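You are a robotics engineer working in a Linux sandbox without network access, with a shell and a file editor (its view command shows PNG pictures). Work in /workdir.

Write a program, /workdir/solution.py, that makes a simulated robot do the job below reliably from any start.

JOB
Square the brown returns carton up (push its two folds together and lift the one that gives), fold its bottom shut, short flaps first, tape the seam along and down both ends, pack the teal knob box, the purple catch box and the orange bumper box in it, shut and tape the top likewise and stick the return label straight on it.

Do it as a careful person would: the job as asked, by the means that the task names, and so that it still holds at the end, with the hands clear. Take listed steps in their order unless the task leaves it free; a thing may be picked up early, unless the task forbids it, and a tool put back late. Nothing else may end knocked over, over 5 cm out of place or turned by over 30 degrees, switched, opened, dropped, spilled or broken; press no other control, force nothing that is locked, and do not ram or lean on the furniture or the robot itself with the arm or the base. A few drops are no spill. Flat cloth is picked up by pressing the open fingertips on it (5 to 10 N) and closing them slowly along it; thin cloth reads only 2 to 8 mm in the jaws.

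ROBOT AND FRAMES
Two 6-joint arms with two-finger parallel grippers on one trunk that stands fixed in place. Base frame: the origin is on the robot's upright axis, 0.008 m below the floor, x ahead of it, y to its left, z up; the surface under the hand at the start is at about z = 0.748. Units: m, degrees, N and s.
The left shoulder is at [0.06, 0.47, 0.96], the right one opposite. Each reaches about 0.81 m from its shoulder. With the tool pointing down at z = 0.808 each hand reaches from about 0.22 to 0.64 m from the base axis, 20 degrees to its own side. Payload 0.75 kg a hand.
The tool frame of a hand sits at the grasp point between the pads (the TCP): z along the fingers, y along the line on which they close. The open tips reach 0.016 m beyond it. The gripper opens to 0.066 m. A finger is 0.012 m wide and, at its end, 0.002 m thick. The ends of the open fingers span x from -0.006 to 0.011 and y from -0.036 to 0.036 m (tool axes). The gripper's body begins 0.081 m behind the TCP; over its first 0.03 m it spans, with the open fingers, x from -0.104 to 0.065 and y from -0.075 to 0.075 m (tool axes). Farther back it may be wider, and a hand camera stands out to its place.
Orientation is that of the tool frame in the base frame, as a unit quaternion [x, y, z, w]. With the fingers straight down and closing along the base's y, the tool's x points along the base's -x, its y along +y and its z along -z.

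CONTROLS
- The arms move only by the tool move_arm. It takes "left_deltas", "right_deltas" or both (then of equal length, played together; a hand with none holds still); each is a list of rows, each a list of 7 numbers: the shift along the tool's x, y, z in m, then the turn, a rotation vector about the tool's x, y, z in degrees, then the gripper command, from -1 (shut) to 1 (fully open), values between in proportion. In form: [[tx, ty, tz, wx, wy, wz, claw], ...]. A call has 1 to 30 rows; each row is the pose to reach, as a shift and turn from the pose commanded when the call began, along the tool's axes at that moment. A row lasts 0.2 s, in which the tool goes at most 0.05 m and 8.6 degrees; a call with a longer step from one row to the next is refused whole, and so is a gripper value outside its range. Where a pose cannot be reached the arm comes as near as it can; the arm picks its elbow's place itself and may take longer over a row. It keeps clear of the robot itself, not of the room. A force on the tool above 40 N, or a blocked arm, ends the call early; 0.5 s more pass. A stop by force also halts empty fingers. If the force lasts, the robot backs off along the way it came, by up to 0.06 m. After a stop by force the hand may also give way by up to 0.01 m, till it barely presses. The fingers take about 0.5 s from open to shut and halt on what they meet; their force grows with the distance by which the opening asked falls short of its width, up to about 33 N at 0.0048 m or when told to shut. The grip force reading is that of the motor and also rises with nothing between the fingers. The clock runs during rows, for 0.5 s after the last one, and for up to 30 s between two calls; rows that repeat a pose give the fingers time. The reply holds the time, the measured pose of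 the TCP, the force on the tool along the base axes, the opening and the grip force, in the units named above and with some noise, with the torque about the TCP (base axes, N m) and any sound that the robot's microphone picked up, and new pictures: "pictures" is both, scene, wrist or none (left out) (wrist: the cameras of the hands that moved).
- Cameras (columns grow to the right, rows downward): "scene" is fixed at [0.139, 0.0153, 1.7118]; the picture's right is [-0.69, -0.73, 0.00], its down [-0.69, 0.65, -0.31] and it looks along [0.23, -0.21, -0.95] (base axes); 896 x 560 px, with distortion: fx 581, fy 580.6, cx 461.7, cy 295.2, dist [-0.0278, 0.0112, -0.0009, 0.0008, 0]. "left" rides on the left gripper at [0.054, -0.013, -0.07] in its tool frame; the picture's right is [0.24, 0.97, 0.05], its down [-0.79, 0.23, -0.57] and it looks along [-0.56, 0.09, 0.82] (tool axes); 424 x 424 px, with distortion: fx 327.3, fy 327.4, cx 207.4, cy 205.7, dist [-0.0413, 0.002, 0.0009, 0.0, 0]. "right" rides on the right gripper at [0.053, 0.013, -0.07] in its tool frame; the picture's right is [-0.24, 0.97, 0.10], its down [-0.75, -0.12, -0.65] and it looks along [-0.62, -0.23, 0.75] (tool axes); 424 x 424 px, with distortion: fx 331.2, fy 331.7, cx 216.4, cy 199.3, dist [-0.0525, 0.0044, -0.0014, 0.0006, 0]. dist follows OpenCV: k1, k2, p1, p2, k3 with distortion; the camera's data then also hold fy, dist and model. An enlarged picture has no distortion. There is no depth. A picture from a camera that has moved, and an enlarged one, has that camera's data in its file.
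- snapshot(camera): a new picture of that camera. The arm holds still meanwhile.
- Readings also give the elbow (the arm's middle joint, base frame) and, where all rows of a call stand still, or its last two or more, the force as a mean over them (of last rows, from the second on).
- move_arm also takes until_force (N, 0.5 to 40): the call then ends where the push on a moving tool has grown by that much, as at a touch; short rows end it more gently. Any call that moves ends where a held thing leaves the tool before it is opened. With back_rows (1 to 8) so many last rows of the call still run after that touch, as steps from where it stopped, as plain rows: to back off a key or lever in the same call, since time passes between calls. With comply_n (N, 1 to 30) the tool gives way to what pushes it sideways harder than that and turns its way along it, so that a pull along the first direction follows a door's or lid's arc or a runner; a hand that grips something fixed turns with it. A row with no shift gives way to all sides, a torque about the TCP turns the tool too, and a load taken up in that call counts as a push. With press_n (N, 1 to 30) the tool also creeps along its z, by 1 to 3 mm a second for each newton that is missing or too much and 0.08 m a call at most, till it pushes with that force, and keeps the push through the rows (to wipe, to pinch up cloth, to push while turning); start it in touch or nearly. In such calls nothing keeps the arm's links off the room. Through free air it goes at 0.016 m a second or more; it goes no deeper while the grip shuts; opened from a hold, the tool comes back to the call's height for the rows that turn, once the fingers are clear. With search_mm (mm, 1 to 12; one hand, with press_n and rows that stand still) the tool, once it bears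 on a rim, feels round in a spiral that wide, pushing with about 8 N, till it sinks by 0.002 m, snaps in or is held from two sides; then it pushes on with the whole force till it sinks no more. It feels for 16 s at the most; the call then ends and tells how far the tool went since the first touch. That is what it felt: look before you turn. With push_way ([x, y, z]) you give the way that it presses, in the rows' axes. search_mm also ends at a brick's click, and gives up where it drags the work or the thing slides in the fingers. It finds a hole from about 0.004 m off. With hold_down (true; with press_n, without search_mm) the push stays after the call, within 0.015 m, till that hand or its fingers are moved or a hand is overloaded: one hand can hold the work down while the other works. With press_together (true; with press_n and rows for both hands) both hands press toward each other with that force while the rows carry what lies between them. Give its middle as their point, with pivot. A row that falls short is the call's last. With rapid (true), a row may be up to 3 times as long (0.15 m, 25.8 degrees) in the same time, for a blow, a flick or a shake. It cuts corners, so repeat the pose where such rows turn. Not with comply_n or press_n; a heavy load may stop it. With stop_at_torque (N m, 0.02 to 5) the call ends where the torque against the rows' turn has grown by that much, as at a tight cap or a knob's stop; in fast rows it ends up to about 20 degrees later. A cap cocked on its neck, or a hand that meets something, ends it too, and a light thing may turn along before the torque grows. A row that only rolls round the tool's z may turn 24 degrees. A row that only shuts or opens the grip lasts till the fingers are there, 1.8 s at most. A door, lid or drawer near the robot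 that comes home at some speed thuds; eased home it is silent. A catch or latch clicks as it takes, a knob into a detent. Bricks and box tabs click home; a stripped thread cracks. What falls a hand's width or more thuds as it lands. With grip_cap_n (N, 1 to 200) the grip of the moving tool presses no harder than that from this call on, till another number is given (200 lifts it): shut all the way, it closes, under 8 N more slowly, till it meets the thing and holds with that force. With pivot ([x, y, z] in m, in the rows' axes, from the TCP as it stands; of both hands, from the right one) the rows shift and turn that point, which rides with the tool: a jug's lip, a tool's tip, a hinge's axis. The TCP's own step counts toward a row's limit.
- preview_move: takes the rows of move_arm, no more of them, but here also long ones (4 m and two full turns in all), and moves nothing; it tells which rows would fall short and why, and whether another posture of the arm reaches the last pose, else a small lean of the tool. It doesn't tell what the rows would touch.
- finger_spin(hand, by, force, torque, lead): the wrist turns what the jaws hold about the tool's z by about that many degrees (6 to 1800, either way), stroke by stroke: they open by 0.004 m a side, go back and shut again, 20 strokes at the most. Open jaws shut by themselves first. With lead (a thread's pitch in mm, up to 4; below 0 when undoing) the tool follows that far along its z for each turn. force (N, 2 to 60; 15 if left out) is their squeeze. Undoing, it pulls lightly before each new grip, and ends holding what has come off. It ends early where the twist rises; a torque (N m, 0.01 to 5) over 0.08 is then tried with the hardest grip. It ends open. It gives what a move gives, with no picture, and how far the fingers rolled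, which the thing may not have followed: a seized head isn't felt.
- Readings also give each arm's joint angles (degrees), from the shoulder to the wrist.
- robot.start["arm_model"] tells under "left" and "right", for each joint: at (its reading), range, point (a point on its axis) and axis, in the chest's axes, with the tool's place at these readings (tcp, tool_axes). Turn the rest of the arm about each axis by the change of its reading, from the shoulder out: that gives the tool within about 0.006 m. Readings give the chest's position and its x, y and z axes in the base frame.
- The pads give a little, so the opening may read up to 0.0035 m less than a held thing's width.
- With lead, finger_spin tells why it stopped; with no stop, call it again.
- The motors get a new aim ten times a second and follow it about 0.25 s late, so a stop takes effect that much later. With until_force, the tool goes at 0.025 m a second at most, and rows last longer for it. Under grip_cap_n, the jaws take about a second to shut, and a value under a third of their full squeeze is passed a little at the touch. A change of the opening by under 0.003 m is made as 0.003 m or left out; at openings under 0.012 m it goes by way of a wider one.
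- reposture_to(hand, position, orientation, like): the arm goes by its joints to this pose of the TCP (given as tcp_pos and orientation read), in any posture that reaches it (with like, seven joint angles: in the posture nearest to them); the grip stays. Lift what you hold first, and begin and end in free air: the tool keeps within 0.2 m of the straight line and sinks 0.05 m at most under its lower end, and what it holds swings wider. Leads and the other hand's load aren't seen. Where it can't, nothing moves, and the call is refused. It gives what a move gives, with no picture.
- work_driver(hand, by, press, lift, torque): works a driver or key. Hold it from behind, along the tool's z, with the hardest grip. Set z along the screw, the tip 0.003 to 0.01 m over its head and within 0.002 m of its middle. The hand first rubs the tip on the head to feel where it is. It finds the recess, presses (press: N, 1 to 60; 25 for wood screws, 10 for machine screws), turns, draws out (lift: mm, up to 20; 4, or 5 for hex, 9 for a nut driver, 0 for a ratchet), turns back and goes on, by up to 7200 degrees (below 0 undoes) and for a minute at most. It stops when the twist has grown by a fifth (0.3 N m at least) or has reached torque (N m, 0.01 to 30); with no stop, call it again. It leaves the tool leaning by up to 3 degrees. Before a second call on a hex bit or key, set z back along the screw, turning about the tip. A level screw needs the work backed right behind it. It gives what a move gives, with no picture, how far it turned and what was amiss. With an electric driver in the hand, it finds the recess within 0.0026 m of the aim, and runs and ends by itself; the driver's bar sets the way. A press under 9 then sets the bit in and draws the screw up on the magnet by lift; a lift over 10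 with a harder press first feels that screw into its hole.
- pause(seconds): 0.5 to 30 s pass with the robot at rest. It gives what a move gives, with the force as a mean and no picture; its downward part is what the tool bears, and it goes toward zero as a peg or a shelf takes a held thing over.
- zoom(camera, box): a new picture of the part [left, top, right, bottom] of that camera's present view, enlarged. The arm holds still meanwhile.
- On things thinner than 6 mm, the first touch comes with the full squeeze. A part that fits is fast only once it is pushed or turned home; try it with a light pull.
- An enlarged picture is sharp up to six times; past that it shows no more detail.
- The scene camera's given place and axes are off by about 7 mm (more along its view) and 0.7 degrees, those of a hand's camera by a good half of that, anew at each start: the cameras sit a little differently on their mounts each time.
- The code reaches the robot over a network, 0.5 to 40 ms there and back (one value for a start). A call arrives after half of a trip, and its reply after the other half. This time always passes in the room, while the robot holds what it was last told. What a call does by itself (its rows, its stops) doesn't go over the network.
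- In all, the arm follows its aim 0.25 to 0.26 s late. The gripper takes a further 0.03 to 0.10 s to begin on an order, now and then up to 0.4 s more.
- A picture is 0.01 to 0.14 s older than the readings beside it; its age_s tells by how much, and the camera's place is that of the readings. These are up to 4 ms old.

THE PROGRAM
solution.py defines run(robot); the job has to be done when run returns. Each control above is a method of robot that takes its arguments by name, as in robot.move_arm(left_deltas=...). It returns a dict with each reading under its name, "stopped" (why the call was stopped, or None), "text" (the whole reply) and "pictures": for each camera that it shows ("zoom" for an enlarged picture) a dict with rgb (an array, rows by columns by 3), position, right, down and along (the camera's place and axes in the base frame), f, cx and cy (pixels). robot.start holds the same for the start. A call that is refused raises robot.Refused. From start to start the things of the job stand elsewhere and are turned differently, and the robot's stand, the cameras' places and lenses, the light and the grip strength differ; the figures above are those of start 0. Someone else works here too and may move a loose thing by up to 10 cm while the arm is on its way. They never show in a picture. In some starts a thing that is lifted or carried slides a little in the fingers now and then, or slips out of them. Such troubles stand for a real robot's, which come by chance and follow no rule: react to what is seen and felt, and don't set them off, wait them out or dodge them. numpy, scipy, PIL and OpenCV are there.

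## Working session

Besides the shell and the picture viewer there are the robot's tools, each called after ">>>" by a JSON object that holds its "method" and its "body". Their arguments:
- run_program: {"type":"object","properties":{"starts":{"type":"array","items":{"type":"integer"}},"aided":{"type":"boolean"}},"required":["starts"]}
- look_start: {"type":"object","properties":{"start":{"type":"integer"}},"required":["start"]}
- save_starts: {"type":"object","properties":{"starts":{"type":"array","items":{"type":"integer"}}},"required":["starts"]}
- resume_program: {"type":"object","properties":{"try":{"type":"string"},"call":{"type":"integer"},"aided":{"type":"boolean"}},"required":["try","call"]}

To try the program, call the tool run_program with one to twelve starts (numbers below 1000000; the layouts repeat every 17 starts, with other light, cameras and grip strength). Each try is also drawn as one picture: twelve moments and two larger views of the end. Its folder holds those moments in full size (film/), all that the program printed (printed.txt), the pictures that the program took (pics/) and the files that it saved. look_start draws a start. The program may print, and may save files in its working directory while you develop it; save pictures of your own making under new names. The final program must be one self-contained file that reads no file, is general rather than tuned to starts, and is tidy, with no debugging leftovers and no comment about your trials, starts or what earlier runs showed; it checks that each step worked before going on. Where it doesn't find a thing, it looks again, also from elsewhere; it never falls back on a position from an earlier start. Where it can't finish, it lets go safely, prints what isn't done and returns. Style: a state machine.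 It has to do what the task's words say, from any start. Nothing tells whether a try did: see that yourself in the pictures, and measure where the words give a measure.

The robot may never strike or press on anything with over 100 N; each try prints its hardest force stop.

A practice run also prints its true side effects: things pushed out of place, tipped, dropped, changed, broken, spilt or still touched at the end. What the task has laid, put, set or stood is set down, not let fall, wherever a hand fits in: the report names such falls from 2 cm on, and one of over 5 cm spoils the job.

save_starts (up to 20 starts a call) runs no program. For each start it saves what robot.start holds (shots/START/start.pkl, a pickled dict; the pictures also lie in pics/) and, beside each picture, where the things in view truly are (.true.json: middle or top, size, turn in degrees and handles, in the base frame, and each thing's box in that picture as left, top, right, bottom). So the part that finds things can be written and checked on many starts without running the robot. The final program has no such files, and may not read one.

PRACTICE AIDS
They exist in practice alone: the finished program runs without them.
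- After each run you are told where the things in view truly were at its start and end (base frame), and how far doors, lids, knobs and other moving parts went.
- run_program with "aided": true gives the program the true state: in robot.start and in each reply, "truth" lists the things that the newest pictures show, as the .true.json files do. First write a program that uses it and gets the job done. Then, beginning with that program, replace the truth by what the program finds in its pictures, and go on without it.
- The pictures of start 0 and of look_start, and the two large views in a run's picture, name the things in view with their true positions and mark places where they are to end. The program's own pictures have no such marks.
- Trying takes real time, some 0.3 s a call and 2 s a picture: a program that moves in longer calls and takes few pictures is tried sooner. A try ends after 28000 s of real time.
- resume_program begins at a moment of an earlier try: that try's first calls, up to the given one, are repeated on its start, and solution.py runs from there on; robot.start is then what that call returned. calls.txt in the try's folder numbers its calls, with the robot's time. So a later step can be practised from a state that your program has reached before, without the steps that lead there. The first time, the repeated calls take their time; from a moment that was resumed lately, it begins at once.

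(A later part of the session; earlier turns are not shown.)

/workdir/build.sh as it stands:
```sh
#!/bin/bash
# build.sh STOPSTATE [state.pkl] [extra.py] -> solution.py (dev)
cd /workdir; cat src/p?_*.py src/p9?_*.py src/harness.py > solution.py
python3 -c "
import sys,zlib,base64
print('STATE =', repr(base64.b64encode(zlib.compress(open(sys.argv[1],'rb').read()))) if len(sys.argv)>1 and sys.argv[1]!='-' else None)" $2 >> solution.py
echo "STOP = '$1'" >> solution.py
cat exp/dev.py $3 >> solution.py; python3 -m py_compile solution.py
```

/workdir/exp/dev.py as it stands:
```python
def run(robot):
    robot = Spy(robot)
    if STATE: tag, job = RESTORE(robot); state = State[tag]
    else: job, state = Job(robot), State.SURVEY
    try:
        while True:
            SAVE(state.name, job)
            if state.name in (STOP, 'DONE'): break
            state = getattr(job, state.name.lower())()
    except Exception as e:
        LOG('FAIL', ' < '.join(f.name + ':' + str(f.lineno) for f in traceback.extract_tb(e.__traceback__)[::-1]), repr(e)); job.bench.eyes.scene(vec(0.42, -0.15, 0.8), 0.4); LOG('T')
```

```bash
cd /workdir && cat src/p8_boxes.py src/p9_tape.py src/p9b_label.py src/harness.py
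```

```text
# ---------------------------------------------------------------- moving and packing the boxes

# A hold on a box: the hand's azimuth from the box's length, its pitch and its roll.
TABLE_HOLDS = [(end, pitch, 0) for pitch in (90, 70, 55) for end in (0, 180)]
PACKING_HOLDS = [(0, 65, 0), (180, 65, 0)]
SLOT_OFFSET = 0.031


def box_waypoint(box, hold, params=None):
    """The open hand astride a box, a little beyond its middle if it leans."""
    body, = box.model(box.params if params is None else params).slabs
    end, pitch, _ = hold
    local = (body.half[0] - 0.032) * (pitch < 70) * heading(end) + (body.half[2] - 0.015) * Z
    return Waypoint(body.centre + body.axes @ local, body.axes @ aim(*hold), OPEN)


def box_path(box, hold, height, params=None, claw=OPEN):
    astride = box_waypoint(box, hold, params)._replace(claw=claw)
    return [moved(astride, height * Z), moved(astride, 0.03 * Z), astride]


def hold_ease(mover, hand, box, hold, params=None):
    astride = box_waypoint(box, hold, params)
    return min(mover.ease(hand, [astride], (box.name, TABLE, FLAT, "unknown")) + 0.3,
               mover.ease(hand, [moved(astride, 0.02 * Z), moved(astride, 0.08 * Z)], (box.name,)))


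def holding(mover, hand, width):
    return abs(mover.opening(hand) - width) < 0.006


def pick_box(bench, hand, box, choose_hold):
    """Grips a box and lifts it just clear of the others; returns the hold that it was given."""
    mover = bench.mover
    bench.approach(box.name, lambda: {hand: box_path(box, choose_hold(), 0.06)})
    hold = choose_hold()
    astride, (body,) = box_waypoint(box, hold), box.slabs
    mover.go(0.05, 2, **{hand: [moved(astride, 0.03 * Z), astride]})
    mover.grip(hand, SHUT, 6, grip_cap_n=14)
    if not holding(mover, hand, 2 * body.half[1]):
        raise Setback(f"the {box.name} is not in the fingers")
    centres = body.centre + np.outer((-0.6, 0, 0.6), body.half[0] * body.axes[:, 0])
    local = (centres - astride.place) @ astride.axes
    mover.arms[hand].cargo = Cargo(box.name, 1, np.c_[local, [0.03] * 3], local[1])
    del mover.obstacles[box.name]
    mover.shift(0.08, **{hand: 0.048 * Z})
    return hold


def set_box_down(bench, hand, box, hold, params, clear):
    """Lowers the held box from a height to where `params` have it, and rises again."""
    mover = bench.mover
    width = 2 * box.slabs[0].half[1]
    down = box_waypoint(box, hold, params)._replace(claw=SHUT)
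    if not holding(mover, hand, width):
        raise Setback(f"the {box.name} has slipped out")
    mover.go(0.06, 2, **{hand: [moved(down, clear * Z), down]})
    TRACE(mover, bench, True, down.place)
    mover.grip(hand, claw_for(width + 0.01), 3, grip_cap_n=200)
    mover.arms[hand].cargo, box.params = EMPTY, params
    bench.note(box.name)
    mover.shift(0.08, **{hand: clear * Z})


def shift_box(bench, box, suits):
    """Moves a box to the nearest free spot that `suits` rates as good."""
    mover = bench.mover
    neighbours = bench.others(box.name)
    pick_ease = {(hand, hold): hold_ease(mover, hand, box, hold) for hand in HANDS for hold in TABLE_HOLDS}

    def best_way(params):
        return easiest((way for way, ease in pick_ease.items() if ease > 0),
                       lambda way: min(pick_ease[way], hold_ease(mover, way[0], box, way[1], params)))

    def rate(params):
        points = box.model(params).points
        inside = min(cv2.pointPolygonTest(bench.own_area, (float(x), float(y)), True) for x, y, _ in points[-4:])
        ease = min(1 + inside / 0.03, (points[:, 0].min() - bench.edge) / 0.01,
                   min(distance_to(slab, points).min() for slab in neighbours) / 0.012)
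        return min(ease, suits(params), best_way(params)[1]) if ease > 0.2 and suits(params) > 0 else -9

    spots = level_grid((-0.21, -0.3), (0.22, 0.22), 0, 0.015).reshape(-1, 3)
    moves = sorted(((*spot[:2], by, 0, 0) for spot in spots for by in range(-90, 91, 30)),
                   key=lambda move: math.hypot(move[0], move[1], move[2] / 2000))
    goal, ease = easiest((box.params + move for move in moves), rate)
    LOG("shift", box.name, goal - box.params, ease, best_way(goal))
    if ease < 0:
        raise Setback(f"there is no free spot for the {box.name}")
    hand = best_way(goal)[0][0]
    hold = pick_box(bench, hand, box, lambda: easiest(
        TABLE_HOLDS, lambda hold: min(hold_ease(mover, hand, box, hold, params) for params in (goal, None)))[0])
    mover.travel(**{hand: box_path(box, hold, 0.048, goal, SHUT)})
    set_box_down(bench, hand, box, hold, goal, 0.048)
    bench.park([hand])


def clear_boxes(bench, slabs):
    """Moves every box that reaches into the slabs out of them."""
    for name in BOXES:
        box = bench.things[name]

        def suits(params):
            return 0.3 + min(distance_to(slab, box.model(params).points).min() for slab in slabs) / 0.02

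        if name in bench.mover.obstacles and suits(box.params) < 0.3:
            shift_box(bench, box, suits)


def slot_for(bench, box, hold):
    """Where a box goes: the first two across the carton's floor, the third on top of them."""
    carton = bench.things[CARTON]
    along = {TEAL: -SLOT_OFFSET, PURPLE: SLOT_OFFSET, ORANGE: 0}[box.name]
    floor = bench.table + 2 * BOARD + 0.003 + (box.name == ORANGE) * 2 * bench.things[TEAL].slabs[0].half[2]
    middle = carton.top(along, HALF_WIDTH - 0.009 - box.slabs[0].half[0])
    return vec(*middle[:2], carton.yaw + 90 - hold[0], floor, box.params[4])


def pack_box(bench, box):
    mover = bench.mover

    def best_hold(params=None):
        return easiest(PACKING_HOLDS, lambda hold: hold_ease(mover, RIGHT, box, hold, params))

    if best_hold()[1] < 0.3:
        shift_box(bench, box, lambda params: best_hold(params)[1])
    hold = pick_box(bench, RIGHT, box, lambda: best_hold()[0])
    clear = bench.things[CARTON].top(up=FLAP + 0.025)[2] - slot_for(bench, box, hold)[3]
    bench.approach(CARTON, lambda: {RIGHT: box_path(box, hold, clear, slot_for(bench, box, hold), SHUT)})
    set_box_down(bench, RIGHT, box, hold, slot_for(bench, box, hold), clear)


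# ---------------------------------------------------------------- taping

GUN_WEIGHT = 4.4
GUN_GRIP = vec(-0.066, -0.017, -0.014)  # where the fingertips take the handle
GUN_BALLS = np.array([(x, -0.017, 0, 0.02) for x in (-0.135, -0.1, -0.065, -0.03)]
                     + [(*(GUN_ROLL + 0.028 * heading(way)), 0.032) for way in range(0, 360, 72)]
                     + [(0.11, -0.033, 0, 0.022)] + [(*(GUN_ROLLER + z * Z), 0.015) for z in (-0.016, 0.016)])
WALL = END_FACE + ROLLER_RADIUS
TAPE_DOWN = 0.055


class Grip:
    """How the gun sits in the right hand, in which it swings until its handle meets the camera.

    params: its slide along and across the handle, its sideways play and the fingers' pitch to it.
    """

    def __init__(self, params=vec(0, 0, 0, 26)):
        self.params = params
        self.axes = aim(0, params[3]).T @ turn(2, params[2])
        self.origin = -self.axes @ (GUN_GRIP + vec(params[0], 0, params[1]))

    @property
    def cargo(self):
        return Cargo(GUN, GUN_WEIGHT, np.c_[self.origin + GUN_BALLS[:, :3] @ self.axes.T, GUN_BALLS[:, 3]],
                     self.origin, self.origin + self.axes @ GUN_ROLLER, self.axes[:, 2])

    def roller_at(self, carton, along, up, lean, push=0, press=0):
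        """The hand's waypoint with the roller's axis at a place on the carton and the gun leaning back."""
        nose = sin(lean) * carton.along - cos(lean) * Z
        axes = np.column_stack([nose, np.cross(nose, carton.across), -carton.across]) @ self.axes.T
        return Waypoint(carton.top(along, 0, up) - axes @ self.cargo.nose, axes, SHUT,
                        push * carton.along - press * Z)

    def path(self, carton, stations):
        return [self.roller_at(carton, *station) for station in stations]


# The roller's stations (along, up, lean, push along, press down): up the far end and onto the
# seam, on along it, and in a second, overlapping strip to the near end and down it.
UP_FAR_END = [(WALL + 0.035, -0.03, 0), (WALL + 0.02, -TAPE_DOWN, 0), (WALL, -TAPE_DOWN, 0), (WALL, -TAPE_DOWN, 0, -4.5),
              (WALL, -TAPE_DOWN, 0, -4.5), (WALL, -0.004, 3, -4.5), (WALL + 0.002, 0, 4)]
ONTO_SEAM = [(WALL - 0.003, 0.02, 7), (0.104, 0.018, 8), (0.1, ROLLER_RADIUS, 8, 0, 9), (0.03, ROLLER_RADIUS, 8, 0, 9)]
ALONG_SEAM = [(0.03, ROLLER_RADIUS, 8, 0, 9), (-0.04, ROLLER_RADIUS, -3, 0, 9), (-0.04, 0.035, -3)]
TO_NEAR_END = [(-0.04, 0.06, 38), (-0.04, ROLLER_RADIUS, 40), (-0.04, ROLLER_RADIUS, 40, 0, 6),
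               (-0.105, ROLLER_RADIUS, 56, 0, 6), (-0.112, 0.018, 58)]
DOWN_NEAR_END = [(-WALL - 0.008, 0.01, 56), (-WALL - 0.008, -0.01, 58), (-WALL, -0.01, 58, 5.5), (-WALL, -0.01, 58, 5.5),
                 (-WALL, -TAPE_DOWN - 0.005, 58, 5.5), (-WALL - 0.02, -TAPE_DOWN, 56), (-WALL - 0.015, 0.02, 48),
                 (-WALL, 0.06, 35)]
FIRST_STRIP, SECOND_STRIP = UP_FAR_END + ONTO_SEAM + ALONG_SEAM, TO_NEAR_END + DOWN_NEAR_END


def flap_hold_path(carton, pitch):
    """The open left fingertips come down on both long flaps and press them shut."""
    axes = aim(carton.yaw - 12, pitch)
    return [Waypoint(carton.top(-0.07, 0, up), axes, claw, -press * Z) for up, claw, press in
            ((0.1, OPEN, 0), (0.045, OPEN, 0), (0.025, 0.6, 5), (0.004, 0.5, 13))]


def side_hold_path(carton, pitch):
    """The left fingertips press on the carton's top beside the seam."""
    down = Waypoint(carton.top(-0.01, 0.058, 0.006), aim(carton.yaw - 50, pitch), -0.3, -11 * Z)
    return [moved(down, 0.06 * Z + 0.02 * carton.across), moved(down, 0.01 * Z), down]


def best_left_hold(mover, carton, make, pitches):
    return easiest((make(carton, pitch) for pitch in pitches), lambda path: mover.ease(LEFT, path, (FLAT, CARTON)))


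def work_spot(bench, posture):
    """The carton in its next posture, at the place where setting it down and taping it are easiest."""
    mover, grip = bench.mover, Grip()

    def rate(carton):
        eases = [bench.room([carton.footprint], (GUN, LABEL, GUIDE)) / 0.02, (carton.params[0] - bench.edge - 0.085) / 0.04,
                 max(bench.room([carton.footprint], BOXES) / 0.01, 0.5),
                 best_left_hold(mover, carton, flap_hold_path, (45, 38, 30))[1],
                 best_left_hold(mover, carton, side_hold_path, (30, 22))[1]]
        mover.arms[RIGHT].cargo = grip.cargo
        eases += [mover.ease(RIGHT, grip.path(carton, strip), (CARTON, *BOXES)) for strip in (FIRST_STRIP, SECOND_STRIP)]
        mover.arms[RIGHT].cargo = EMPTY
        SPOT(carton.params[:3], np.round(eases, 1).tolist())
        return min(eases) + 0.1 * np.mean(np.minimum(eases, 1))

    spots = [(SHOULDER[RIGHT] + reach * heading(way), way - 82)
             for reach in np.arange(0.41, 0.52, 0.015) for way in range(30, 56, 3)]
    goals = [Carton(posture, vec(*spot[:2], yaw, bench.table, 90, 0, 0, 0, 0)) for spot, yaw in spots]
    ratings = {goal: rate(goal) for goal in goals}
    return easiest(sorted(goals, key=ratings.get, reverse=True)[:14],
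                   lambda goal: min(ratings[goal], best_clamp(mover, bench.things[CARTON], goal, BOXES)[1]))[0]


def gun_path(mover, params):
    """From above the gun's handle down to the grip on it."""
    origin, axes = pose_of(params)
    grips = [Waypoint(origin + axes @ GUN_GRIP + GUN_HALF_THICKNESS * Z, aim(params[2], pitch), 0.5) for pitch in (55, 62, 70)]
    return easiest(([moved(grip, 0.1 * Z), moved(grip, 0.04 * Z), grip] for grip in grips),
                   lambda path: mover.ease(RIGHT, path, (GUN, TABLE, CARTON)))[0]


def gun_lift(grip, params):
    """From the grip on the lying gun, round its nose until it hangs in the fingers, and up."""
    origin, axes = pose_of(params)
    nose = origin + axes @ GUN_ROLLER
    swing = math.degrees(math.asin(-grip.axes[2, 2])) - Grip().params[3]
    path = [Waypoint(nose + to_matrix(angle * axes[:, 1]) @ (grip.place - nose), grip.axes, SHUT)
            for angle in np.linspace(0, swing, 4)]
    return path + [moved(path[-1], 0.05 * Z)]


def check_gun_held(mover):
    if not holding(mover, RIGHT, 2 * GUN_HANDLE.half[1]):
        raise Setback("the tape gun is not in the fingers")


def take_gun(bench):
    mover = bench.mover
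    mover.go(0.07, 2, **bench.approach(GUN, lambda: {RIGHT: gun_path(mover, bench.things[GUN].params)}))
    mover.grip(RIGHT, SHUT, 4, grip_cap_n=200)
    check_gun_held(mover)
    mover.arms[RIGHT].cargo = Grip().cargo
    del mover.obstacles[GUN]
    mover.go(0.08, right=gun_lift(mover.arms[RIGHT].waypoint, bench.things[GUN].params))
    check_gun_held(mover)


def return_gun(bench):
    mover = bench.mover
    cargo, mover.arms[RIGHT].cargo = mover.arms[RIGHT].cargo, EMPTY
    path = gun_path(mover, bench.things[GUN].params)
    mover.arms[RIGHT].cargo = cargo
    lowering = gun_lift(path[-1], bench.things[GUN].params)[::-1]
    mover.travel(right=lowering)
    mover.go(0.07, 2, right=lowering)
    mover.arms[RIGHT].cargo = EMPTY
    mover.grip(RIGHT, path[-1].claw)
    mover.go(right=path[::-1])
    bench.note(GUN)
    bench.look(GUN, [RIGHT])


def sighted_grip(bench, grip):
    """How the gun now sits in the hand, as the scene camera and the left hand's camera show it."""
    place, axes = bench.mover.true_pose(RIGHT)
    views = [bench.eyes.scene(place + axes @ (grip.origin + grip.axes @ GUN_ROLL), 0.16), bench.eyes.wrist(LEFT)]
    DUMP("grip", views, pose=(place, axes), others=bench.others(GUN))

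    def model(params):
        return assemble([GUN_SHAPE], place + axes @ Grip(params).origin, axes @ Grip(params).axes)

    fitter = Fitter(model, views, bench.others(GUN))
    variants = [grip.params + (slide, 0, play, pitch) for slide in (-0.008, 0, 0.008)
                for play in (-4, 0, 4) for pitch in range(-6, 19, 2)]
    fit = fitter.refine(fitter.search(variants)[0], vec(0.006, 0.002, 3, 4))
    LOG("grip", fit, fitter.support(fit))
    return Grip(fit) if fitter.support(fit) > 0.2 else grip


def roll(bench, grip, stations, speed=0.04):
    """Runs the roller through its stations; returns how often the tape was heard coming off."""
    bench.mover.sounds.clear()
    bench.mover.go(speed, 2, right=grip.path(bench.things[CARTON], stations))
    TRACE(bench.mover, bench, True, bench.things[CARTON].top())
    check_gun_held(bench.mover)
    return bench.mover.sounds.count("rip")


def tape_seam(bench):
    mover, grip = bench.mover, Grip()
    mover.travel(hold=3, right=grip.path(bench.things[CARTON], FIRST_STRIP))
    grip = sighted_grip(bench, grip)
    hold = bench.approach(CARTON, lambda: {LEFT: best_left_hold(mover, bench.things[CARTON], flap_hold_path, (45, 38))[0]})[LEFT]
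    mover.go(0.05, 2, left=hold)
    bench.note(CARTON, bench.things[CARTON].with_flaps(LONG_FLAPS, 88))
    carton = bench.look(CARTON, [], flaps=LONG_FLAPS)
    LOG("far", roll(bench, grip, UP_FAR_END), "onto", roll(bench, grip, ONTO_SEAM))
    side = best_left_hold(mover, carton, side_hold_path, (30, 22))[0]
    mover.go(0.08, left=[moved(hold[-1], 0.04 * Z), *side])
    LOG("along", roll(bench, grip, ALONG_SEAM))
    mover.travel(hold=3, right=grip.path(carton, SECOND_STRIP))
    grip = sighted_grip(bench, grip)
    LOG("to near", roll(bench, grip, TO_NEAR_END), "near", roll(bench, grip, DOWN_NEAR_END))
    mover.go(0.08, left=side[::-1])
    bench.look(CARTON, [LEFT], flaps=LONG_FLAPS)


# ---------------------------------------------------------------- the label

LABEL_GRIP = vec(-0.046, 0.026, 0)  # from its middle: the corner that overhangs the feeder


def label_pick_path(params):
    origin, axes = pose_of(params)
    grip = Waypoint(origin + axes @ LABEL_GRIP + LABEL_HEIGHT * Z, aim(params[2] - 50, 25, 90), -0.2)
    back = -0.03 * heading(params[2] - 50)
    return [moved(grip, 1.5 * back + 0.08 * Z), moved(grip, back), grip]


def take_label(bench):
    mover = bench.mover
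    mover.go(0.05, 2, **bench.approach(LABEL, lambda: {LEFT: label_pick_path(bench.things[LABEL].params)}))
    mover.grip(LEFT, SHUT, 3, grip_cap_n=200)
    mover.shift(0.035, left=0.1 * Z - 0.025 * heading(bench.things[LABEL].params[2]))
    mover.arms[LEFT].cargo = Cargo(LABEL, 0, np.array([(-0.02, -0.02, 0.05, 0.06)]))
    TRACE(mover, bench, True, mover.arms[LEFT].pose[0])


def stick_label(bench):
    mover = bench.mover

    def plan():
        carton = bench.things[CARTON]
        low = Waypoint(carton.top(-0.046, 0.051, 0.022), aim(carton.yaw - 50, 0, 90), SHUT)
        press = Waypoint(carton.top(0.04, 0.025), aim(carton.yaw + 110, 50), -0.5, -6 * Z)
        return {LEFT: [moved(low, 0.1 * Z), low], RIGHT: [moved(press, 0.1 * Z - 0.1 * carton.across), moved(press, 0.03 * Z), press]}

    paths = bench.approach(CARTON, plan)
    carton = bench.things[CARTON]
    for hand in HANDS:
        mover.go(0.05, 2, **{hand: paths[hand]})
        TRACE(mover, bench, True, carton.top())
    mover.grip(LEFT, -0.5)
    mover.arms[LEFT].cargo = EMPTY
    mover.shift(0.04, left=-0.04 * heading(carton.yaw - 50))
    mover.shift(left=0.08 * Z + 0.08 * carton.across, right=0.03 * Z)
    TRACE(mover, bench, True, carton.top())




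# ======== DEV HARNESS
import pickle, time, json, traceback, base64, zlib, io
np.set_printoptions(precision=3, suppress=True, linewidth=220)
_log = open('log.txt', 'w'); _T = {'t': 0, 'n': 0, 'truth': {}, 'views': 0, 'w0': time.time()}
def LOG(*a):
    _log.write(f"[{_T['n']} {_T['t']:.0f}] " + ' '.join(f'{x:.3g}' if isinstance(x, (float, np.floating)) else '(' + ' '.join(f'{v:.3f}' if abs(v) < 2 and v else f'{v:.0f}' for v in x.ravel()) + ')' if isinstance(x, np.ndarray) else str(x) for x in a) + (TELL(a) if a[0] in ('carton', 'find', 'T') else '') + '\n'); _log.flush()
def TELL(a):
    T = _T['truth']; o = []
    if a[0] == 'find':
        t = T.get({FLAT: 'c', GUN: 'red tape gun'}.get(a[1], a[1]))
        return f" | {t['centre']} {t['yaw']}" if t else ''
    for k, t in T.items():
        if 'now' in t and k[:2] == 'c ' and abs(t['now']) > 1.5 and 'back wall' not in k: o.append(''.join(w[0] for w in k.split()[1:3]).upper() + f"={t['now']:.0f}")
        elif k == 'c': o.append(f"{t['centre']} y{t['yaw']} t{t['tilt']}")
    return ' | ' + ' '.join(sorted(o)) if o else ''
def TRACE(mover, bench, shot=False, at=None):
    e = [((mover.true_pose(h)[0] - mover.arms[h].pose[0]) * 1000).round() + 0.0 for h in HANDS]
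    if shot: bench.eyes.scene((mover.true_pose(LEFT)[0] + mover.true_pose(RIGHT)[0]) / 2 if at is None else at, 0.25)
    LOG('T' if shot else 't', *[str(x.astype(int).tolist()).replace(' ','') for x in e])
class Spy:
    def __init__(s, r):
        s._r = r; s.Refused = r.Refused; s.start = r.start; s.note(r.start)
    def note(s, r):
        _T['t'] = r.get('time_s', _T['t'])
        if r.get('truth'): _T['truth'] = {**_T['truth'], **{t['name'].replace('brown returns carton', 'c').strip(): t for t in r['truth']}}
        if 'left_tcp_pos' in r:
            with open('readings.txt', 'a') as f: f.write(json.dumps([_T['n']] + [r.get(h + k) for h in HANDS for k in ('_tcp_pos', '_force', '_gripper_width')], default=list) + '\n')
        ex = {k: v for k, v in r.items() if not k.startswith(('left_', 'right_', 'chest')) and 'allow' not in k and 'taken' not in k and 'times;' not in k and k not in ('text', 'pictures', 'truth', 'time_s', 'arm_model', 'stops so far') and v is not None}
        if ex: LOG('  !!', ex)
        return r
    def __getattr__(s, name):
        def call(**k):
            _T['n'] += 1
            if name in ('move_arm', 'pause'): _T['truth'] = {}
            return s.note(getattr(s._r, name)(**k))
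        return call
def DUMP(tag, views, **extra):
    out = []
    for v in views:
        d = dict(v.__dict__); d['fields'] = {}; d['rgb'] = cv2.imencode('.png', v.rgb)[1]; out.append(d)
    if 'others' in extra: extra['others'] = [tuple(s) for s in extra['others']]
    pickle.dump((out, extra), open(f"look_{_T['n']:03d}_{tag}.pkl", 'wb'))
_view = Eyes.view
def _view2(s, *a):
    v = _view(s, *a); v.truth = _T['truth']; return v
Eyes.view = _view2
class _P(pickle.Pickler):
    def persistent_id(s, o):
        if isinstance(o, Spy): return ('robot',)
        if o is EMPTY: return ('g', 'EMPTY')
        if isinstance(o, type) and globals().get(o.__name__) is o: return ('g', o.__name__)
        if isinstance(o, Thing): return ('thing', o.name, o.params)
        if isinstance(o, np.ndarray) and o.dtype == np.uint8: return ('img', o.shape)
class _U(pickle.Unpickler):
    def persistent_load(s, k):
        if k[0] == 'robot': return s.robot
        if k[0] == 'g': return globals()[k[1]]
        if k[0] == 'img': return np.zeros(k[1], np.uint8)
        t = things_of_the_job()[k[1]]; t.params = k[2]; return t
def SAVE(tag, obj):
    with open(f"state_{_T['n']:03d}.pkl", 'wb') as f: _P(f).dump((_T['n'], tag, obj))
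    LOG('==== STATE', tag)
def RESTORE(robot):
    u = _U(io.BytesIO(zlib.decompress(base64.b64decode(STATE)))); u.robot = robot; _T['n'], tag, obj = u.load(); return tag, obj
def SPOT(*a): pass
_play = Mover.play
def _play2(s, steps, *a, **k):
    _play(s, steps, *a, **k)
    if 'left_moment' in s.reading:
        with open('kp.txt', 'a') as f:
            for h in steps:
                p, ax = s.arms[h].sent; qr = s.read_joints(h)
                f.write(json.dumps([h, nearest(inverse(h, p + TIPS_PAST_TCP * ax[:, 2], ax), qr), qr, s.reading[h + '_force'], s.reading[h + '_moment'], _T['n']], default=list) + '\n')
Mover.play = _play2
```

```bash
cd /workdir && ./build.sh FOLD_SHORT && cat L P dry.sh ed.py | head -80
```

```text
#!/bin/bash
# L [from-state] [start] : logs of the last run
N=$(ls runs | tail -1 | cut -d_ -f1); for R in runs/${N}_start${2:-*}; do echo "## $R"; sed -n "/${1:-.}/,\$p" $R/log.txt | cut -c1-${W:-210}; done
#!/usr/bin/env python3
# P run cols width call...   montage of pictures by call number
import sys,glob,subprocess,re
R=sorted(glob.glob(f'runs/{sys.argv[1]}*'))[-1] if '_' in sys.argv[1] else sorted(glob.glob(f'runs/*_start{sys.argv[1]}'))[-1]
calls=[int(l.split()[0]) for l in open(R+'/calls.txt') if re.search('snapshot|zoom',l)]
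F=sorted(f for f in glob.glob(R+'/pics/*.png') if '/000_' not in f); M=dict(zip(calls[::-1],F[::-1]))
subprocess.run(['./mont.py','v/a.jpg',*sys.argv[2:4],*[M[int(c)] for c in sys.argv[4:]]])
#!/bin/bash
cd /workdir; export OMP_NUM_THREADS=1 OPENBLAS_NUM_THREADS=1; L=${1:-LAYS}
python3 dry.py "$L[0::2]" > /tmp/o0 2>&1 & python3 dry.py "$L[1::2]" > /tmp/o1 2>&1; wait; cat /tmp/o0 /tmp/o1 | cut -c1-260
def sub(f,*pairs):
    import glob
    f=glob.glob(f'/workdir/src/{f}_*.py')[0] if not f.endswith('.py') else f
    s=open(f).read()
    for a,b in zip(pairs[::2],pairs[1::2]):
        if s.count(a)!=1: print('!! count',s.count(a),f,repr(a[:70])); continue
        s=s.replace(a,b)
    open(f,'w').write(s)
def put(f,text):
    "replace the def/class (same indent and name) by text"
    import glob,re
    f=glob.glob(f'/workdir/src/{f}_*.py')[0]; s=open(f).read(); text=text.strip('\n')+'\n'
    ind,kind,name=re.match(r'( *)(def|class) (\w+)',text).groups()
    m=list(re.finditer(rf'^{ind}{kind} {name}\b.*\n(?:(?:\n*{ind} +.*\n))*',s,re.M))
    if len(m)!=1: return print('!! put',len(m),name)
    open(f,'w').write(s[:m[0].start()]+text+s[m[0].end():])
def cut(f,name,ind=''):
    import glob,re
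    f=glob.glob(f'/workdir/src/{f}_*.py')[0]; s=open(f).read()
    s,n=re.subn(rf'^{ind}(def|class) {name}\b.*\n(?:(?:\n*{ind} +.*\n))*\n*','',s,flags=re.M)
    if n!=1: print('!! cut',n,name)
    open(f,'w').write(s)
if __name__=='__main__':
    import sys,re,glob
    s=''.join(open(f).read() for f in sorted(glob.glob('/workdir/src/p[0-9]*.py')))
    for name in sys.argv[1:]:
        for m in re.finditer(rf'^( *)(?:def|class) {name}\b.*\n(?:(?:\n*\1 +.*\n))*',s,re.M): print(m.group(0))
```

```bash
cd /workdir && ./build.sh TAKE_GUN && echo ok
```

```text
ok
```

>>> {"method": "run_program", "body": {"starts": [0,2,7], "aided": true}}

```text
start 0: the program ran to its end; ended at 140 s after 66 calls; force stops 0; side effects: w carton right is still touched; w carton left is still touched; w carton right top is still touched; picture: runs/063_start0/film.png
truly, at the start (base frame, m): brown returns carton middle [0.357, -0.201, 0.75], turned -76.0 degrees; teal knob box middle [0.276, 0.021, 0.766], turned 25.0 degrees; brown returns carton inside top [0.313, -0.212, 0.826], turned -76.0 degrees; purple catch box middle [0.389, 0.064, 0.765], turned 85.0 degrees; orange bumper box middle [0.256, 0.129, 0.763], turned 48.0 degrees; return label middle [0.53, 0.081, 0.823], turned -108.0 degrees; door panel middle [0.395, 0.228, 0.763], turned 4.0 degrees; door panel middle [0.26, 0.218, 0.763], turned 4.0 degrees; label feeder middle [0.554, 0.073, 0.785], turned -108.0 degrees; brown returns carton front bottom flap middle [0.27, -0.223, 0.75], turned to 0.0 degrees (shut 90.0, open 0.0); brown returns carton left bottom flap middle [0.266, -0.188, 0.756], turned to 0.0 degrees (shut 90.0, open 0.0); brown returns carton left wall middle [0.348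, -0.167, 0.756], turned to 2.0 degrees (shut 90.0, open 0.0); brown returns carton back wall middle [0.393, -0.346, 0.759], turned to 178.0 degrees (shut 90.0, open 0.0); brown returns carton back bottom flap middle [0.307, -0.368, 0.759], turned to 0.0 degrees (shut 90.0, open 0.0); brown returns carton left top flap middle [0.43, -0.146, 0.756], turned to 0.0 degrees (shut 90.0, open 0.0); brown returns carton front top flap middle [0.443, -0.179, 0.75], turned to 0.0 degrees (shut 90.0, open 0.0)
truly, at the end (base frame, m): brown returns carton middle [0.344, -0.161, 0.838], turned -93.0 degrees; teal knob box middle [0.276, 0.021, 0.766], turned 25.0 degrees; purple catch box middle [0.389, 0.064, 0.765], turned 85.0 degrees; orange bumper box middle [0.256, 0.129, 0.763], turned 48.0 degrees; return label middle [0.53, 0.081, 0.823], turned -108.0 degrees; brown returns carton right top flap middle [0.378, -0.276, 0.975], turned to 0.0 degrees (shut 90.0, open 0.0); brown returns carton right wall middle [0.303, -0.284, 0.935], turned to 61.9 degrees (shut 90.0, open 0.0); brown returns carton left wall middle [0.314, -0.069, 0.875], turned to 61.9 degrees (shut 90.0, open 0.0); brown returns carton left top flap middle [0.389, -0.061, 0.915], turned to -0.0 degrees (shut 90.0, open 0.0); brown returns carton left bottom flap middle [0.24, -0.076, 0.834], turned to 0.0 degrees (shut 90.0, open 0.0); brown returns carton back top flap middle [0.352, -0.184, 1.013], turned to 0.0 degrees (shut 90.0, open 0.0); brown returns carton back wall middle [0.274, -0.192, 0.971], turned to 118.1 degrees (shut 90.0, open 0.0); brown returns carton right bottom flap middle [0.229, -0.291, 0.894], turned to 0.0 degrees (shut 90.0, open 0.0); brown returns carton front top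 flap middle [0.421, -0.153, 0.88], turned to 0.4 degrees (shut 90.0, open 0.0); brown returns carton back bottom flap middle [0.197, -0.2, 0.929], turned to 0.0 degrees (shut 90.0, open 0.0); brown returns carton front bottom flap middle [0.266, -0.168, 0.796], turned to 0.7 degrees (shut 90.0, open 0.0)
truly, parts that move: brown returns carton front bottom flap turns from 90 (shut) to 0 (open) degrees: 0 at the start, 0 to 0.7 on the way, 0.7 at the end; brown returns carton left bottom flap turns from 90 (shut) to 0 (open) degrees: 0 at the start, 0 to 0 on the way, 0 at the end; brown returns carton left wall turns from 90 (shut) to 0 (open) degrees: 2 at the start, 2 to 135 on the way, 61.9 at the end; brown returns carton back wall turns from 90 (shut) to 0 (open) degrees: 178 at the start, 45 to 178 on the way, 118.1 at the end; brown returns carton back bottom flap turns from 90 (shut) to 0 (open) degrees: 0 at the start, 0 to 0 on the way, 0 at the end; brown returns carton left top flap turns from 90 (shut) to 0 (open) degrees: 0 at the start, 0 to 0 on the way, -0 at the end; brown returns carton front top flap turns from 90 (shut) to 0 (open) degrees: 0 at the start, 0 to 0.4 on the way, 0.4 at the end; brown returns carton back top flap turns from 90 (shut) to 0 (open) degrees: 0 at the start, 0 to 0 on the way, 0 at the end

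start 2: the program ran to its end; ended at 172 s after 82 calls; force stops 0; side effects: w carton left is still touched; w carton right bottom is still touched; picture: runs/063_start2/film.png
truly, at the start (base frame, m): brown returns carton middle [0.443, 0.002, 0.745], turned -88.0 degrees; teal knob box middle [0.247, 0.131, 0.761], turned -127.0 degrees; brown returns carton inside top [0.398, 0.0, 0.822], turned -88.0 degrees; purple catch box middle [0.381, 0.179, 0.76], turned -142.0 degrees; orange bumper box middle [0.232, 0.265, 0.758], turned 21.0 degrees; return label middle [0.503, 0.23, 0.818], turned -66.0 degrees; door panel middle [0.395, 0.372, 0.758], turned 7.0 degrees; brown returns carton back bottom flap middle [0.359, -0.151, 0.754], turned to 0.0 degrees (shut 90.0, open 0.0); label feeder middle [0.527, 0.24, 0.781], turned -66.0 degrees; press-in hinge middle [0.521, 0.408, 0.779], turned -41.0 degrees; brown returns carton front bottom flap middle [0.354, -0.001, 0.745], turned to 0.0 degrees (shut 90.0, open 0.0); brown returns carton back wall middle [0.448, -0.148, 0.754], turned to 178.0 degrees (shut 90.0, open 0.0); brown returns carton left bottom flap middle [0.357, 0.034, 0.752], turned to 0.0 degrees (shut 90.0, open 0.0); door panel middle [0.252, 0.357, 0.758], turned 10.0 degrees; plain stile middle [0.342, 0.469, 0.753], turned -172.0 degrees; brown returns carton left wall middle [0.441, 0.037, 0.752], turned to 2.0 degrees (shut 90.0, open 0.0)
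truly, at the end (base frame, m): brown returns carton middle [0.409, 0.003, 0.846], turned -69.0 degrees; teal knob box middle [0.247, 0.131, 0.761], turned -127.0 degrees; brown returns carton inside top [0.398, 0.035, 0.928], turned -69.0 degrees; purple catch box middle [0.382, 0.18, 0.76], turned -173.0 degrees; orange bumper box middle [0.232, 0.265, 0.758], turned 21.0 degrees; return label middle [0.503, 0.23, 0.818], turned -66.0 degrees; brown returns carton right bottom flap middle [0.409, -0.114, 0.994], turned to 0.0 degrees (shut 90.0, open 0.0); brown returns carton left wall middle [0.41, 0.09, 0.87], turned to 52.3 degrees (shut 90.0, open 0.0); brown returns carton right wall middle [0.483, -0.104, 0.953], turned to 52.3 degrees (shut 90.0, open 0.0); brown returns carton left bottom flap middle [0.336, 0.079, 0.911], turned to 0.0 degrees (shut 90.0, open 0.0); brown returns carton back bottom flap middle [0.407, -0.027, 1.02], turned to 0.0 degrees (shut 90.0, open 0.0); brown returns carton left top flap middle [0.484, 0.1, 0.829], turned to 1.3 degrees (shut 90.0, open 0.0); brown returns carton back wall middle [0.484, -0.016, 0.978], turned to 127.7 degrees (shut 90.0, open 0.0); brown returns carton front bottom flap middle [0.332, -0.008, 0.888], turned to 0.4 degrees (shut 90.0, open 0.0); brown returns carton right top flap middle [0.557, -0.093, 0.913], turned to 0.0 degrees (shut 90.0, open 0.0); brown returns carton front top flap middle [0.486, 0.014, 0.803], turned to 0.1 degrees (shut 90.0, open 0.0)
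truly, parts that move: brown returns carton back bottom flap turns from 90 (shut) to 0 (open) degrees: 0 at the start, 0 to 0 on the way, 0 at the end; brown returns carton front bottom flap turns from 90 (shut) to 0 (open) degrees: 0 at the start, 0 to 0.4 on the way, 0.4 at the end; brown returns carton back wall turns from 90 (shut) to 0 (open) degrees: 178 at the start, 45 to 178 on the way, 127.7 at the end; brown returns carton left bottom flap turns from 90 (shut) to 0 (open) degrees: 0 at the start, 0 to 0 on the way, 0 at the end; brown returns carton left wall turns from 90 (shut) to 0 (open) degrees: 2 at the start, 2 to 135 on the way, 52.3 at the end; brown returns carton left top flap turns from 90 (shut) to 0 (open) degrees: 0 at the start, 0 to 1.3 on the way, 1.3 at the end; brown returns carton front top flap turns from 90 (shut) to 0 (open) degrees: 0 at the start, 0 to 0.1 on the way, 0.1 at the end; brown returns carton right bottom flap turns from 90 (shut) to 0 (open) degrees: -0 at the start, -0 to -0 on the way, 0 at the end

start 7: the program ran to its end; ended at 201 s after 94 calls; force stops 0; side effects: w carton right is still touched; w carton left is still touched; w carton right bottom is still touched; picture: runs/063_start7/film.png
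truly, at the start (base frame, m): brown returns carton middle [0.413, -0.122, 0.738], turned -74.0 degrees; teal knob box middle [0.402, 0.063, 0.754], turned 118.0 degrees; brown returns carton inside top [0.371, -0.135, 0.815], turned -74.0 degrees; purple catch box middle [0.505, 0.095, 0.753], turned -105.0 degrees; orange bumper box middle [0.451, 0.188, 0.751], turned -95.0 degrees; return label middle [0.665, 0.141, 0.812], turned -98.0 degrees; brown returns carton left bottom flap middle [0.322, -0.113, 0.745], turned to 0.0 degrees (shut 90.0, open 0.0); brown returns carton front bottom flap middle [0.328, -0.148, 0.738], turned to 0.0 degrees (shut 90.0, open 0.0); brown returns carton left wall middle [0.403, -0.089, 0.745], turned to 2.0 degrees (shut 90.0, open 0.0); door panel middle [0.425, 0.292, 0.752], turned -2.0 degrees; brown returns carton back bottom flap middle [0.371, -0.291, 0.747], turned to 0.0 degrees (shut 90.0, open 0.0); brown returns carton left top flap middle [0.485, -0.065, 0.745], turned to 0.0 degrees (shut 90.0, open 0.0); brown returns carton back wall middle [0.456, -0.266, 0.747], turned to 178.0 degrees (shut 90.0, open 0.0); brown returns carton front top flap middle [0.499, -0.097, 0.738], turned to 0.0 degrees (shut 90.0, open 0.0); brown returns carton back top flap middle [0.541, -0.241, 0.747], turned to 0.0 degrees (shut 90.0, open 0.0); door panel middle [0.57, 0.275, 0.752], turned -16.0 degrees
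truly, at the end (base frame, m): brown returns carton middle [0.375, -0.064, 0.858], turned -50.0 degrees; teal knob box middle [0.375, 0.109, 0.754], turned 178.0 degrees; brown returns carton inside top [0.39, -0.029, 0.938], turned -50.0 degrees; purple catch box middle [0.52, 0.093, 0.753], turned -74.0 degrees; orange bumper box middle [0.451, 0.188, 0.751], turned -95.0 degrees; return label middle [0.665, 0.141, 0.812], turned -98.0 degrees; brown returns carton left wall middle [0.366, 0.026, 0.881], turned to 54.2 degrees (shut 90.0, open 0.0); brown returns carton left bottom flap middle [0.317, 0.004, 0.947], turned to -0.0 degrees (shut 90.0, open 0.0); brown returns carton right bottom flap middle [0.456, -0.165, 0.993], turned to 0.0 degrees (shut 90.0, open 0.0); brown returns carton right wall middle [0.505, -0.143, 0.928], turned to 54.2 degrees (shut 90.0, open 0.0); brown returns carton left top flap middle [0.415, 0.048, 0.815], turned to -0.0 degrees (shut 90.0, open 0.0); brown returns carton front bottom flap middle [0.324, -0.087, 0.927], turned to 0.0 degrees (shut 90.0, open 0.0); brown returns carton back bottom flap middle [0.445, -0.076, 1.02], turned to 0.0 degrees (shut 90.0, open 0.0); brown returns carton back wall middle [0.496, -0.053, 0.951], turned to 125.8 degrees (shut 90.0, open 0.0); brown returns carton right top flap middle [0.554, -0.12, 0.862], turned to 0.0 degrees (shut 90.0, open 0.0); brown returns carton front top flap middle [0.426, -0.04, 0.789], turned to 0.9 degrees (shut 90.0, open 0.0)
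truly, parts that move: brown returns carton left bottom flap turns from 90 (shut) to 0 (open) degrees: 0 at the start, 0 to 0 on the way, -0 at the end; brown returns carton front bottom flap turns from 90 (shut) to 0 (open) degrees: 0 at the start, 0 to 0 on the way, 0 at the end; brown returns carton left wall turns from 90 (shut) to 0 (open) degrees: 2 at the start, 2 to 135 on the way, 54.2 at the end; brown returns carton back bottom flap turns from 90 (shut) to 0 (open) degrees: 0 at the start, 0 to 0 on the way, 0 at the end; brown returns carton left top flap turns from 90 (shut) to 0 (open) degrees: 0 at the start, 0 to 0 on the way, -0 at the end; brown returns carton back wall turns from 90 (shut) to 0 (open) degrees: 178 at the start, 45 to 178 on the way, 125.8 at the end; brown returns carton front top flap turns from 90 (shut) to 0 (open) degrees: 0 at the start, 0 to 0.9 on the way, 0.9 at the end; brown returns carton back top flap turns from 90 (shut) to 0 (open) degrees: 0 at the start, 0 to 0 on the way, 0 at the end
```

```bash
cd /workdir && W=150 ./L "STATE OPEN_UP"
```

```text
## runs/063_start0
[28 44] ==== STATE OPEN_UP
[32 71] find flat carton (0.356 -0.201 -76 0.749 1.000) 0.349 | [0.357, -0.201, 0.75] -76.0
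[34 74] T [-3,6,-2] [-1,-1,-2] | LW=2 RW=2 [0.356, -0.199, 0.75] y-76.0 t0
[36 77] T [1,3,-1] [-11,3,1] | LW=2 RW=2 [0.353, -0.195, 0.75] y-79.0 t0
[38 80] T [4,3,-1] [-8,6,3] | LW=32 RW=32 [0.355, -0.194, 0.75] y-79.0 t0
[40 84] T [1,5,-1] [-2,0,-1] | LW=78 RW=78 [0.352, -0.193, 0.751] y-79.0 t1
[40 84] ==== STATE SQUARE
[43 89] T [0,0,2] [-1,-4,-3] | LW=78 RW=78 [0.352, -0.192, 0.75] y-79.0 t0
[44 91] t [0,0,2] [-2,2,0]
[46 92] T [0,0,2] [-2,8,0] | LW=105 RW=105 [0.352, -0.192, 0.75] y-79.0 t0
[47 94] t [0,0,2] [-2,8,-1]
[48 95] t [0,0,2] [-3,5,-1]
[50 96] T [0,0,2] [-2,1,-2] | LW=135 RW=135 [0.348, -0.189, 0.75] y-79.0 t0
[57 126] carton (0.347 -0.187 -79 0.749 93 0 0 0 0) 0.457 0.457 | LW=93 RW=93 [0.348, -0.186, 0.75] y-79.0 t0
[57 126] ==== STATE STAND_UP
[57 126] spot (0.350 -0.180 -37 0.749)
[61 134] carton (0.348 -0.187 -79 0.749 93 0 0 0 0) 0.407 0.407 | LW=93 RW=93 [0.348, -0.186, 0.75] y-79.0 t0
[65 140] T [-12,-7,5] [-12,16,4] | LW=62 RW=62 [0.344, -0.161, 0.838] y-93.0 t33
[65 140] FAIL carry:1510 < set_up:1962 < stand_up:1991 < run:2128 Setback('the carton has slipped out of the hands')
[66 140] T | LW=62 RW=62 [0.344, -0.161, 0.838] y-93.0 t33
## runs/063_start2
[44 98] ==== STATE OPEN_UP
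[48 102] find flat carton (0.435 -0.013 -88 0.745 1.000) 0.354 | [0.439, -0.012, 0.745] -88.0
[50 106] T [-2,6,-1] [-1,0,-2] | LW=2 RW=2 [0.439, -0.012, 0.745] y-88.0 t0
[52 108] T [1,4,-1] [-3,4,-2] | LW=3 RW=3 [0.443, -0.011, 0.745] y-87.0 t0
[54 111] T [1,3,-1] [-1,5,2] | LW=32 RW=32 [0.444, -0.012, 0.745] y-87.0 t0
[56 115] T [1,1,-1] [5,-6,-2] | LW=78 RW=78 [0.444, -0.013, 0.746] y-87.0 t0
[56 115] ==== STATE SQUARE
[59 121] T [-1,2,-3] [5,-7,-2] | LW=79 RW=79 [0.444, -0.013, 0.745] y-87.0 t0
[60 122] t [-1,2,-3] [2,2,1]
[62 124] T [-1,2,-3] [1,4,0] | LW=106 RW=106 [0.443, -0.013, 0.745] y-87.0 t0
[63 125] t [-1,2,-3] [-8,6,-9]
[64 126] t [-1,2,-3] [-8,2,-10]
[66 128] T [-1,2,-3] [9,-8,5] | BT=-3 LW=135 RW=135 [0.439, -0.021, 0.745] y-87.0 t0
[73 158] carton (0.430 -0.016 -89 0.745 93 0 0 0 0) 0.404 0.404 | LW=93 RW=93 [0.433, -0.018, 0.745] y-89.0 t0
[73 158] ==== STATE STAND_UP
[73 158] spot (0.350 -0.180 -37 0.745)
[77 165] carton (0.430 -0.016 -89 0.745 93 0 0 0 0) 0.38 0.38 | LW=93 RW=93 [0.433, -0.018, 0.745] y-89.0 t0
[81 172] T [-18,-17,4] [-19,21,5] | LW=52 RW=52 [0.409, 0.003, 0.846] y-69.0 t38
[81 172] FAIL carry:1510 < set_up:1962 < stand_up:1991 < run:2128 Setback('the carton has slipped out of the hands')
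[82 172] T | LW=52 RW=52 [0.409, 0.003, 0.846] y-69.0 t38
## runs/063_start7
[56 126] ==== STATE OPEN_UP
[60 131] find flat carton (0.406 -0.096 -74 0.737 1.000) 0.392 | [0.409, -0.096, 0.738] -74.0
[62 134] T [-2,6,-1] [-1,-1,-1] | LW=2 RW=2 [0.409, -0.096, 0.738] y-74.0 t0
[64 137] T [1,2,-1] [-8,1,-4] | LW=2 RW=2 [0.411, -0.094, 0.738] y-74.0 t0
[66 140] T [1,1,-1] [-4,5,2] | LW=32 RW=32 [0.415, -0.093, 0.738] y-72.0 t0
[68 144] T [-1,2,-1] [0,-2,2] | LW=77 RW=77 [0.415, -0.092, 0.741] y-70.0 t1
[68 144] ==== STATE SQUARE
[71 149] T [-2,-1,-2] [0,-6,-4] | LW=77 RW=77 [0.415, -0.09, 0.738] y-71.0 t0
[72 151] t [-2,-1,-2] [-7,10,-1]
[74 152] T [-2,-1,-2] [-9,12,-2] | LW=108 RW=108 [0.415, -0.09, 0.738] y-71.0 t0
[75 154] t [-2,-1,-2] [-11,12,-4]
[76 155] t [-2,-1,-2] [-8,4,-8]
[78 156] T [-2,-1,-2] [-3,2,-2] | LW=135 RW=135 [0.417, -0.082, 0.738] y-70.0 t0
[85 187] carton (0.410 -0.080 -71 0.737 93 0 0 0 0) 0.43 0.43 | LW=93 RW=93 [0.415, -0.08, 0.738] y-71.0 t0
[85 187] ==== STATE STAND_UP
[85 187] spot (0.402 -0.193 -43 0.737)
[89 194] carton (0.410 -0.079 -71 0.737 93 0 0 0 0) 0.415 0.415 | LW=93 RW=93 [0.415, -0.08, 0.738] y-71.0 t0
[93 201] T [-8,-10,5] [-26,23,3] | LW=54 RW=54 [0.375, -0.064, 0.858] y-50.0 t54
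[93 201] FAIL carry:1510 < set_up:1962 < stand_up:1991 < run:2128 Setback('the carton has slipped out of the hands')
[94 201] T | LW=54 RW=54 [0.375, -0.064, 0.858] y-50.0 t54
```

```bash
cd /workdir && ./P 063_start0 2 500 65 && cp v/a.jpg v/a0.jpg && ./P 063_start2 2 500 81 && cp v/a.jpg v/a1.jpg && ./P 063_start7 2 500 93 && cp v/a.jpg v/a2.jpg && ./mont.py v/a.jpg 3 500 v/a0.jpg v/a1.jpg v/a2.jpg; grep -n "T \[" runs/062_start4/log.txt | tail -8 | cut -c1-150; ls runs/062_start4 | head -30; cat mont.py
```

```text
calls.txt
film
film.png
kp.txt
log.txt
look_028_survey.pkl
look_031_teal.pkl
look_043_purple.pkl
look_055_flat.pkl
look_061_flat.pkl
look_092_carton.pkl
look_096_carton.pkl
look_115_carton.pkl
pics
printed.txt
readings.txt
solution.py
state_000.pkl
state_028.pkl
state_057.pkl
state_092.pkl
state_115.pkl
#!/usr/bin/env python3
"""mont.py out cols width files... : montage"""
import sys
from PIL import Image, ImageDraw
out,cols,w=sys.argv[1],int(sys.argv[2]),int(sys.argv[3])
ims=[]
for f in sys.argv[4:]:
    im=Image.open(f).convert('RGB'); im=im.resize((w,int(im.height*w/im.width)),Image.LANCZOS)
    d=ImageDraw.Draw(im); n=f.split('/')[-1][:-4]; d.rectangle([0,0,7*len(n),12],fill='black'); d.text((1,0),n,fill='yellow'); ims.append(im)
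rows=[ims[i:i+cols] for i in range(0,len(ims),cols)]
W=Image.new('RGB',(w*cols,sum(max(i.height for i in r) for r in rows)))
y=0
for r in rows:
    for k,i in enumerate(r): W.paste(i,(k*w,y))
    y+=max(i.height for i in r)
W.save(out,quality=90)
```

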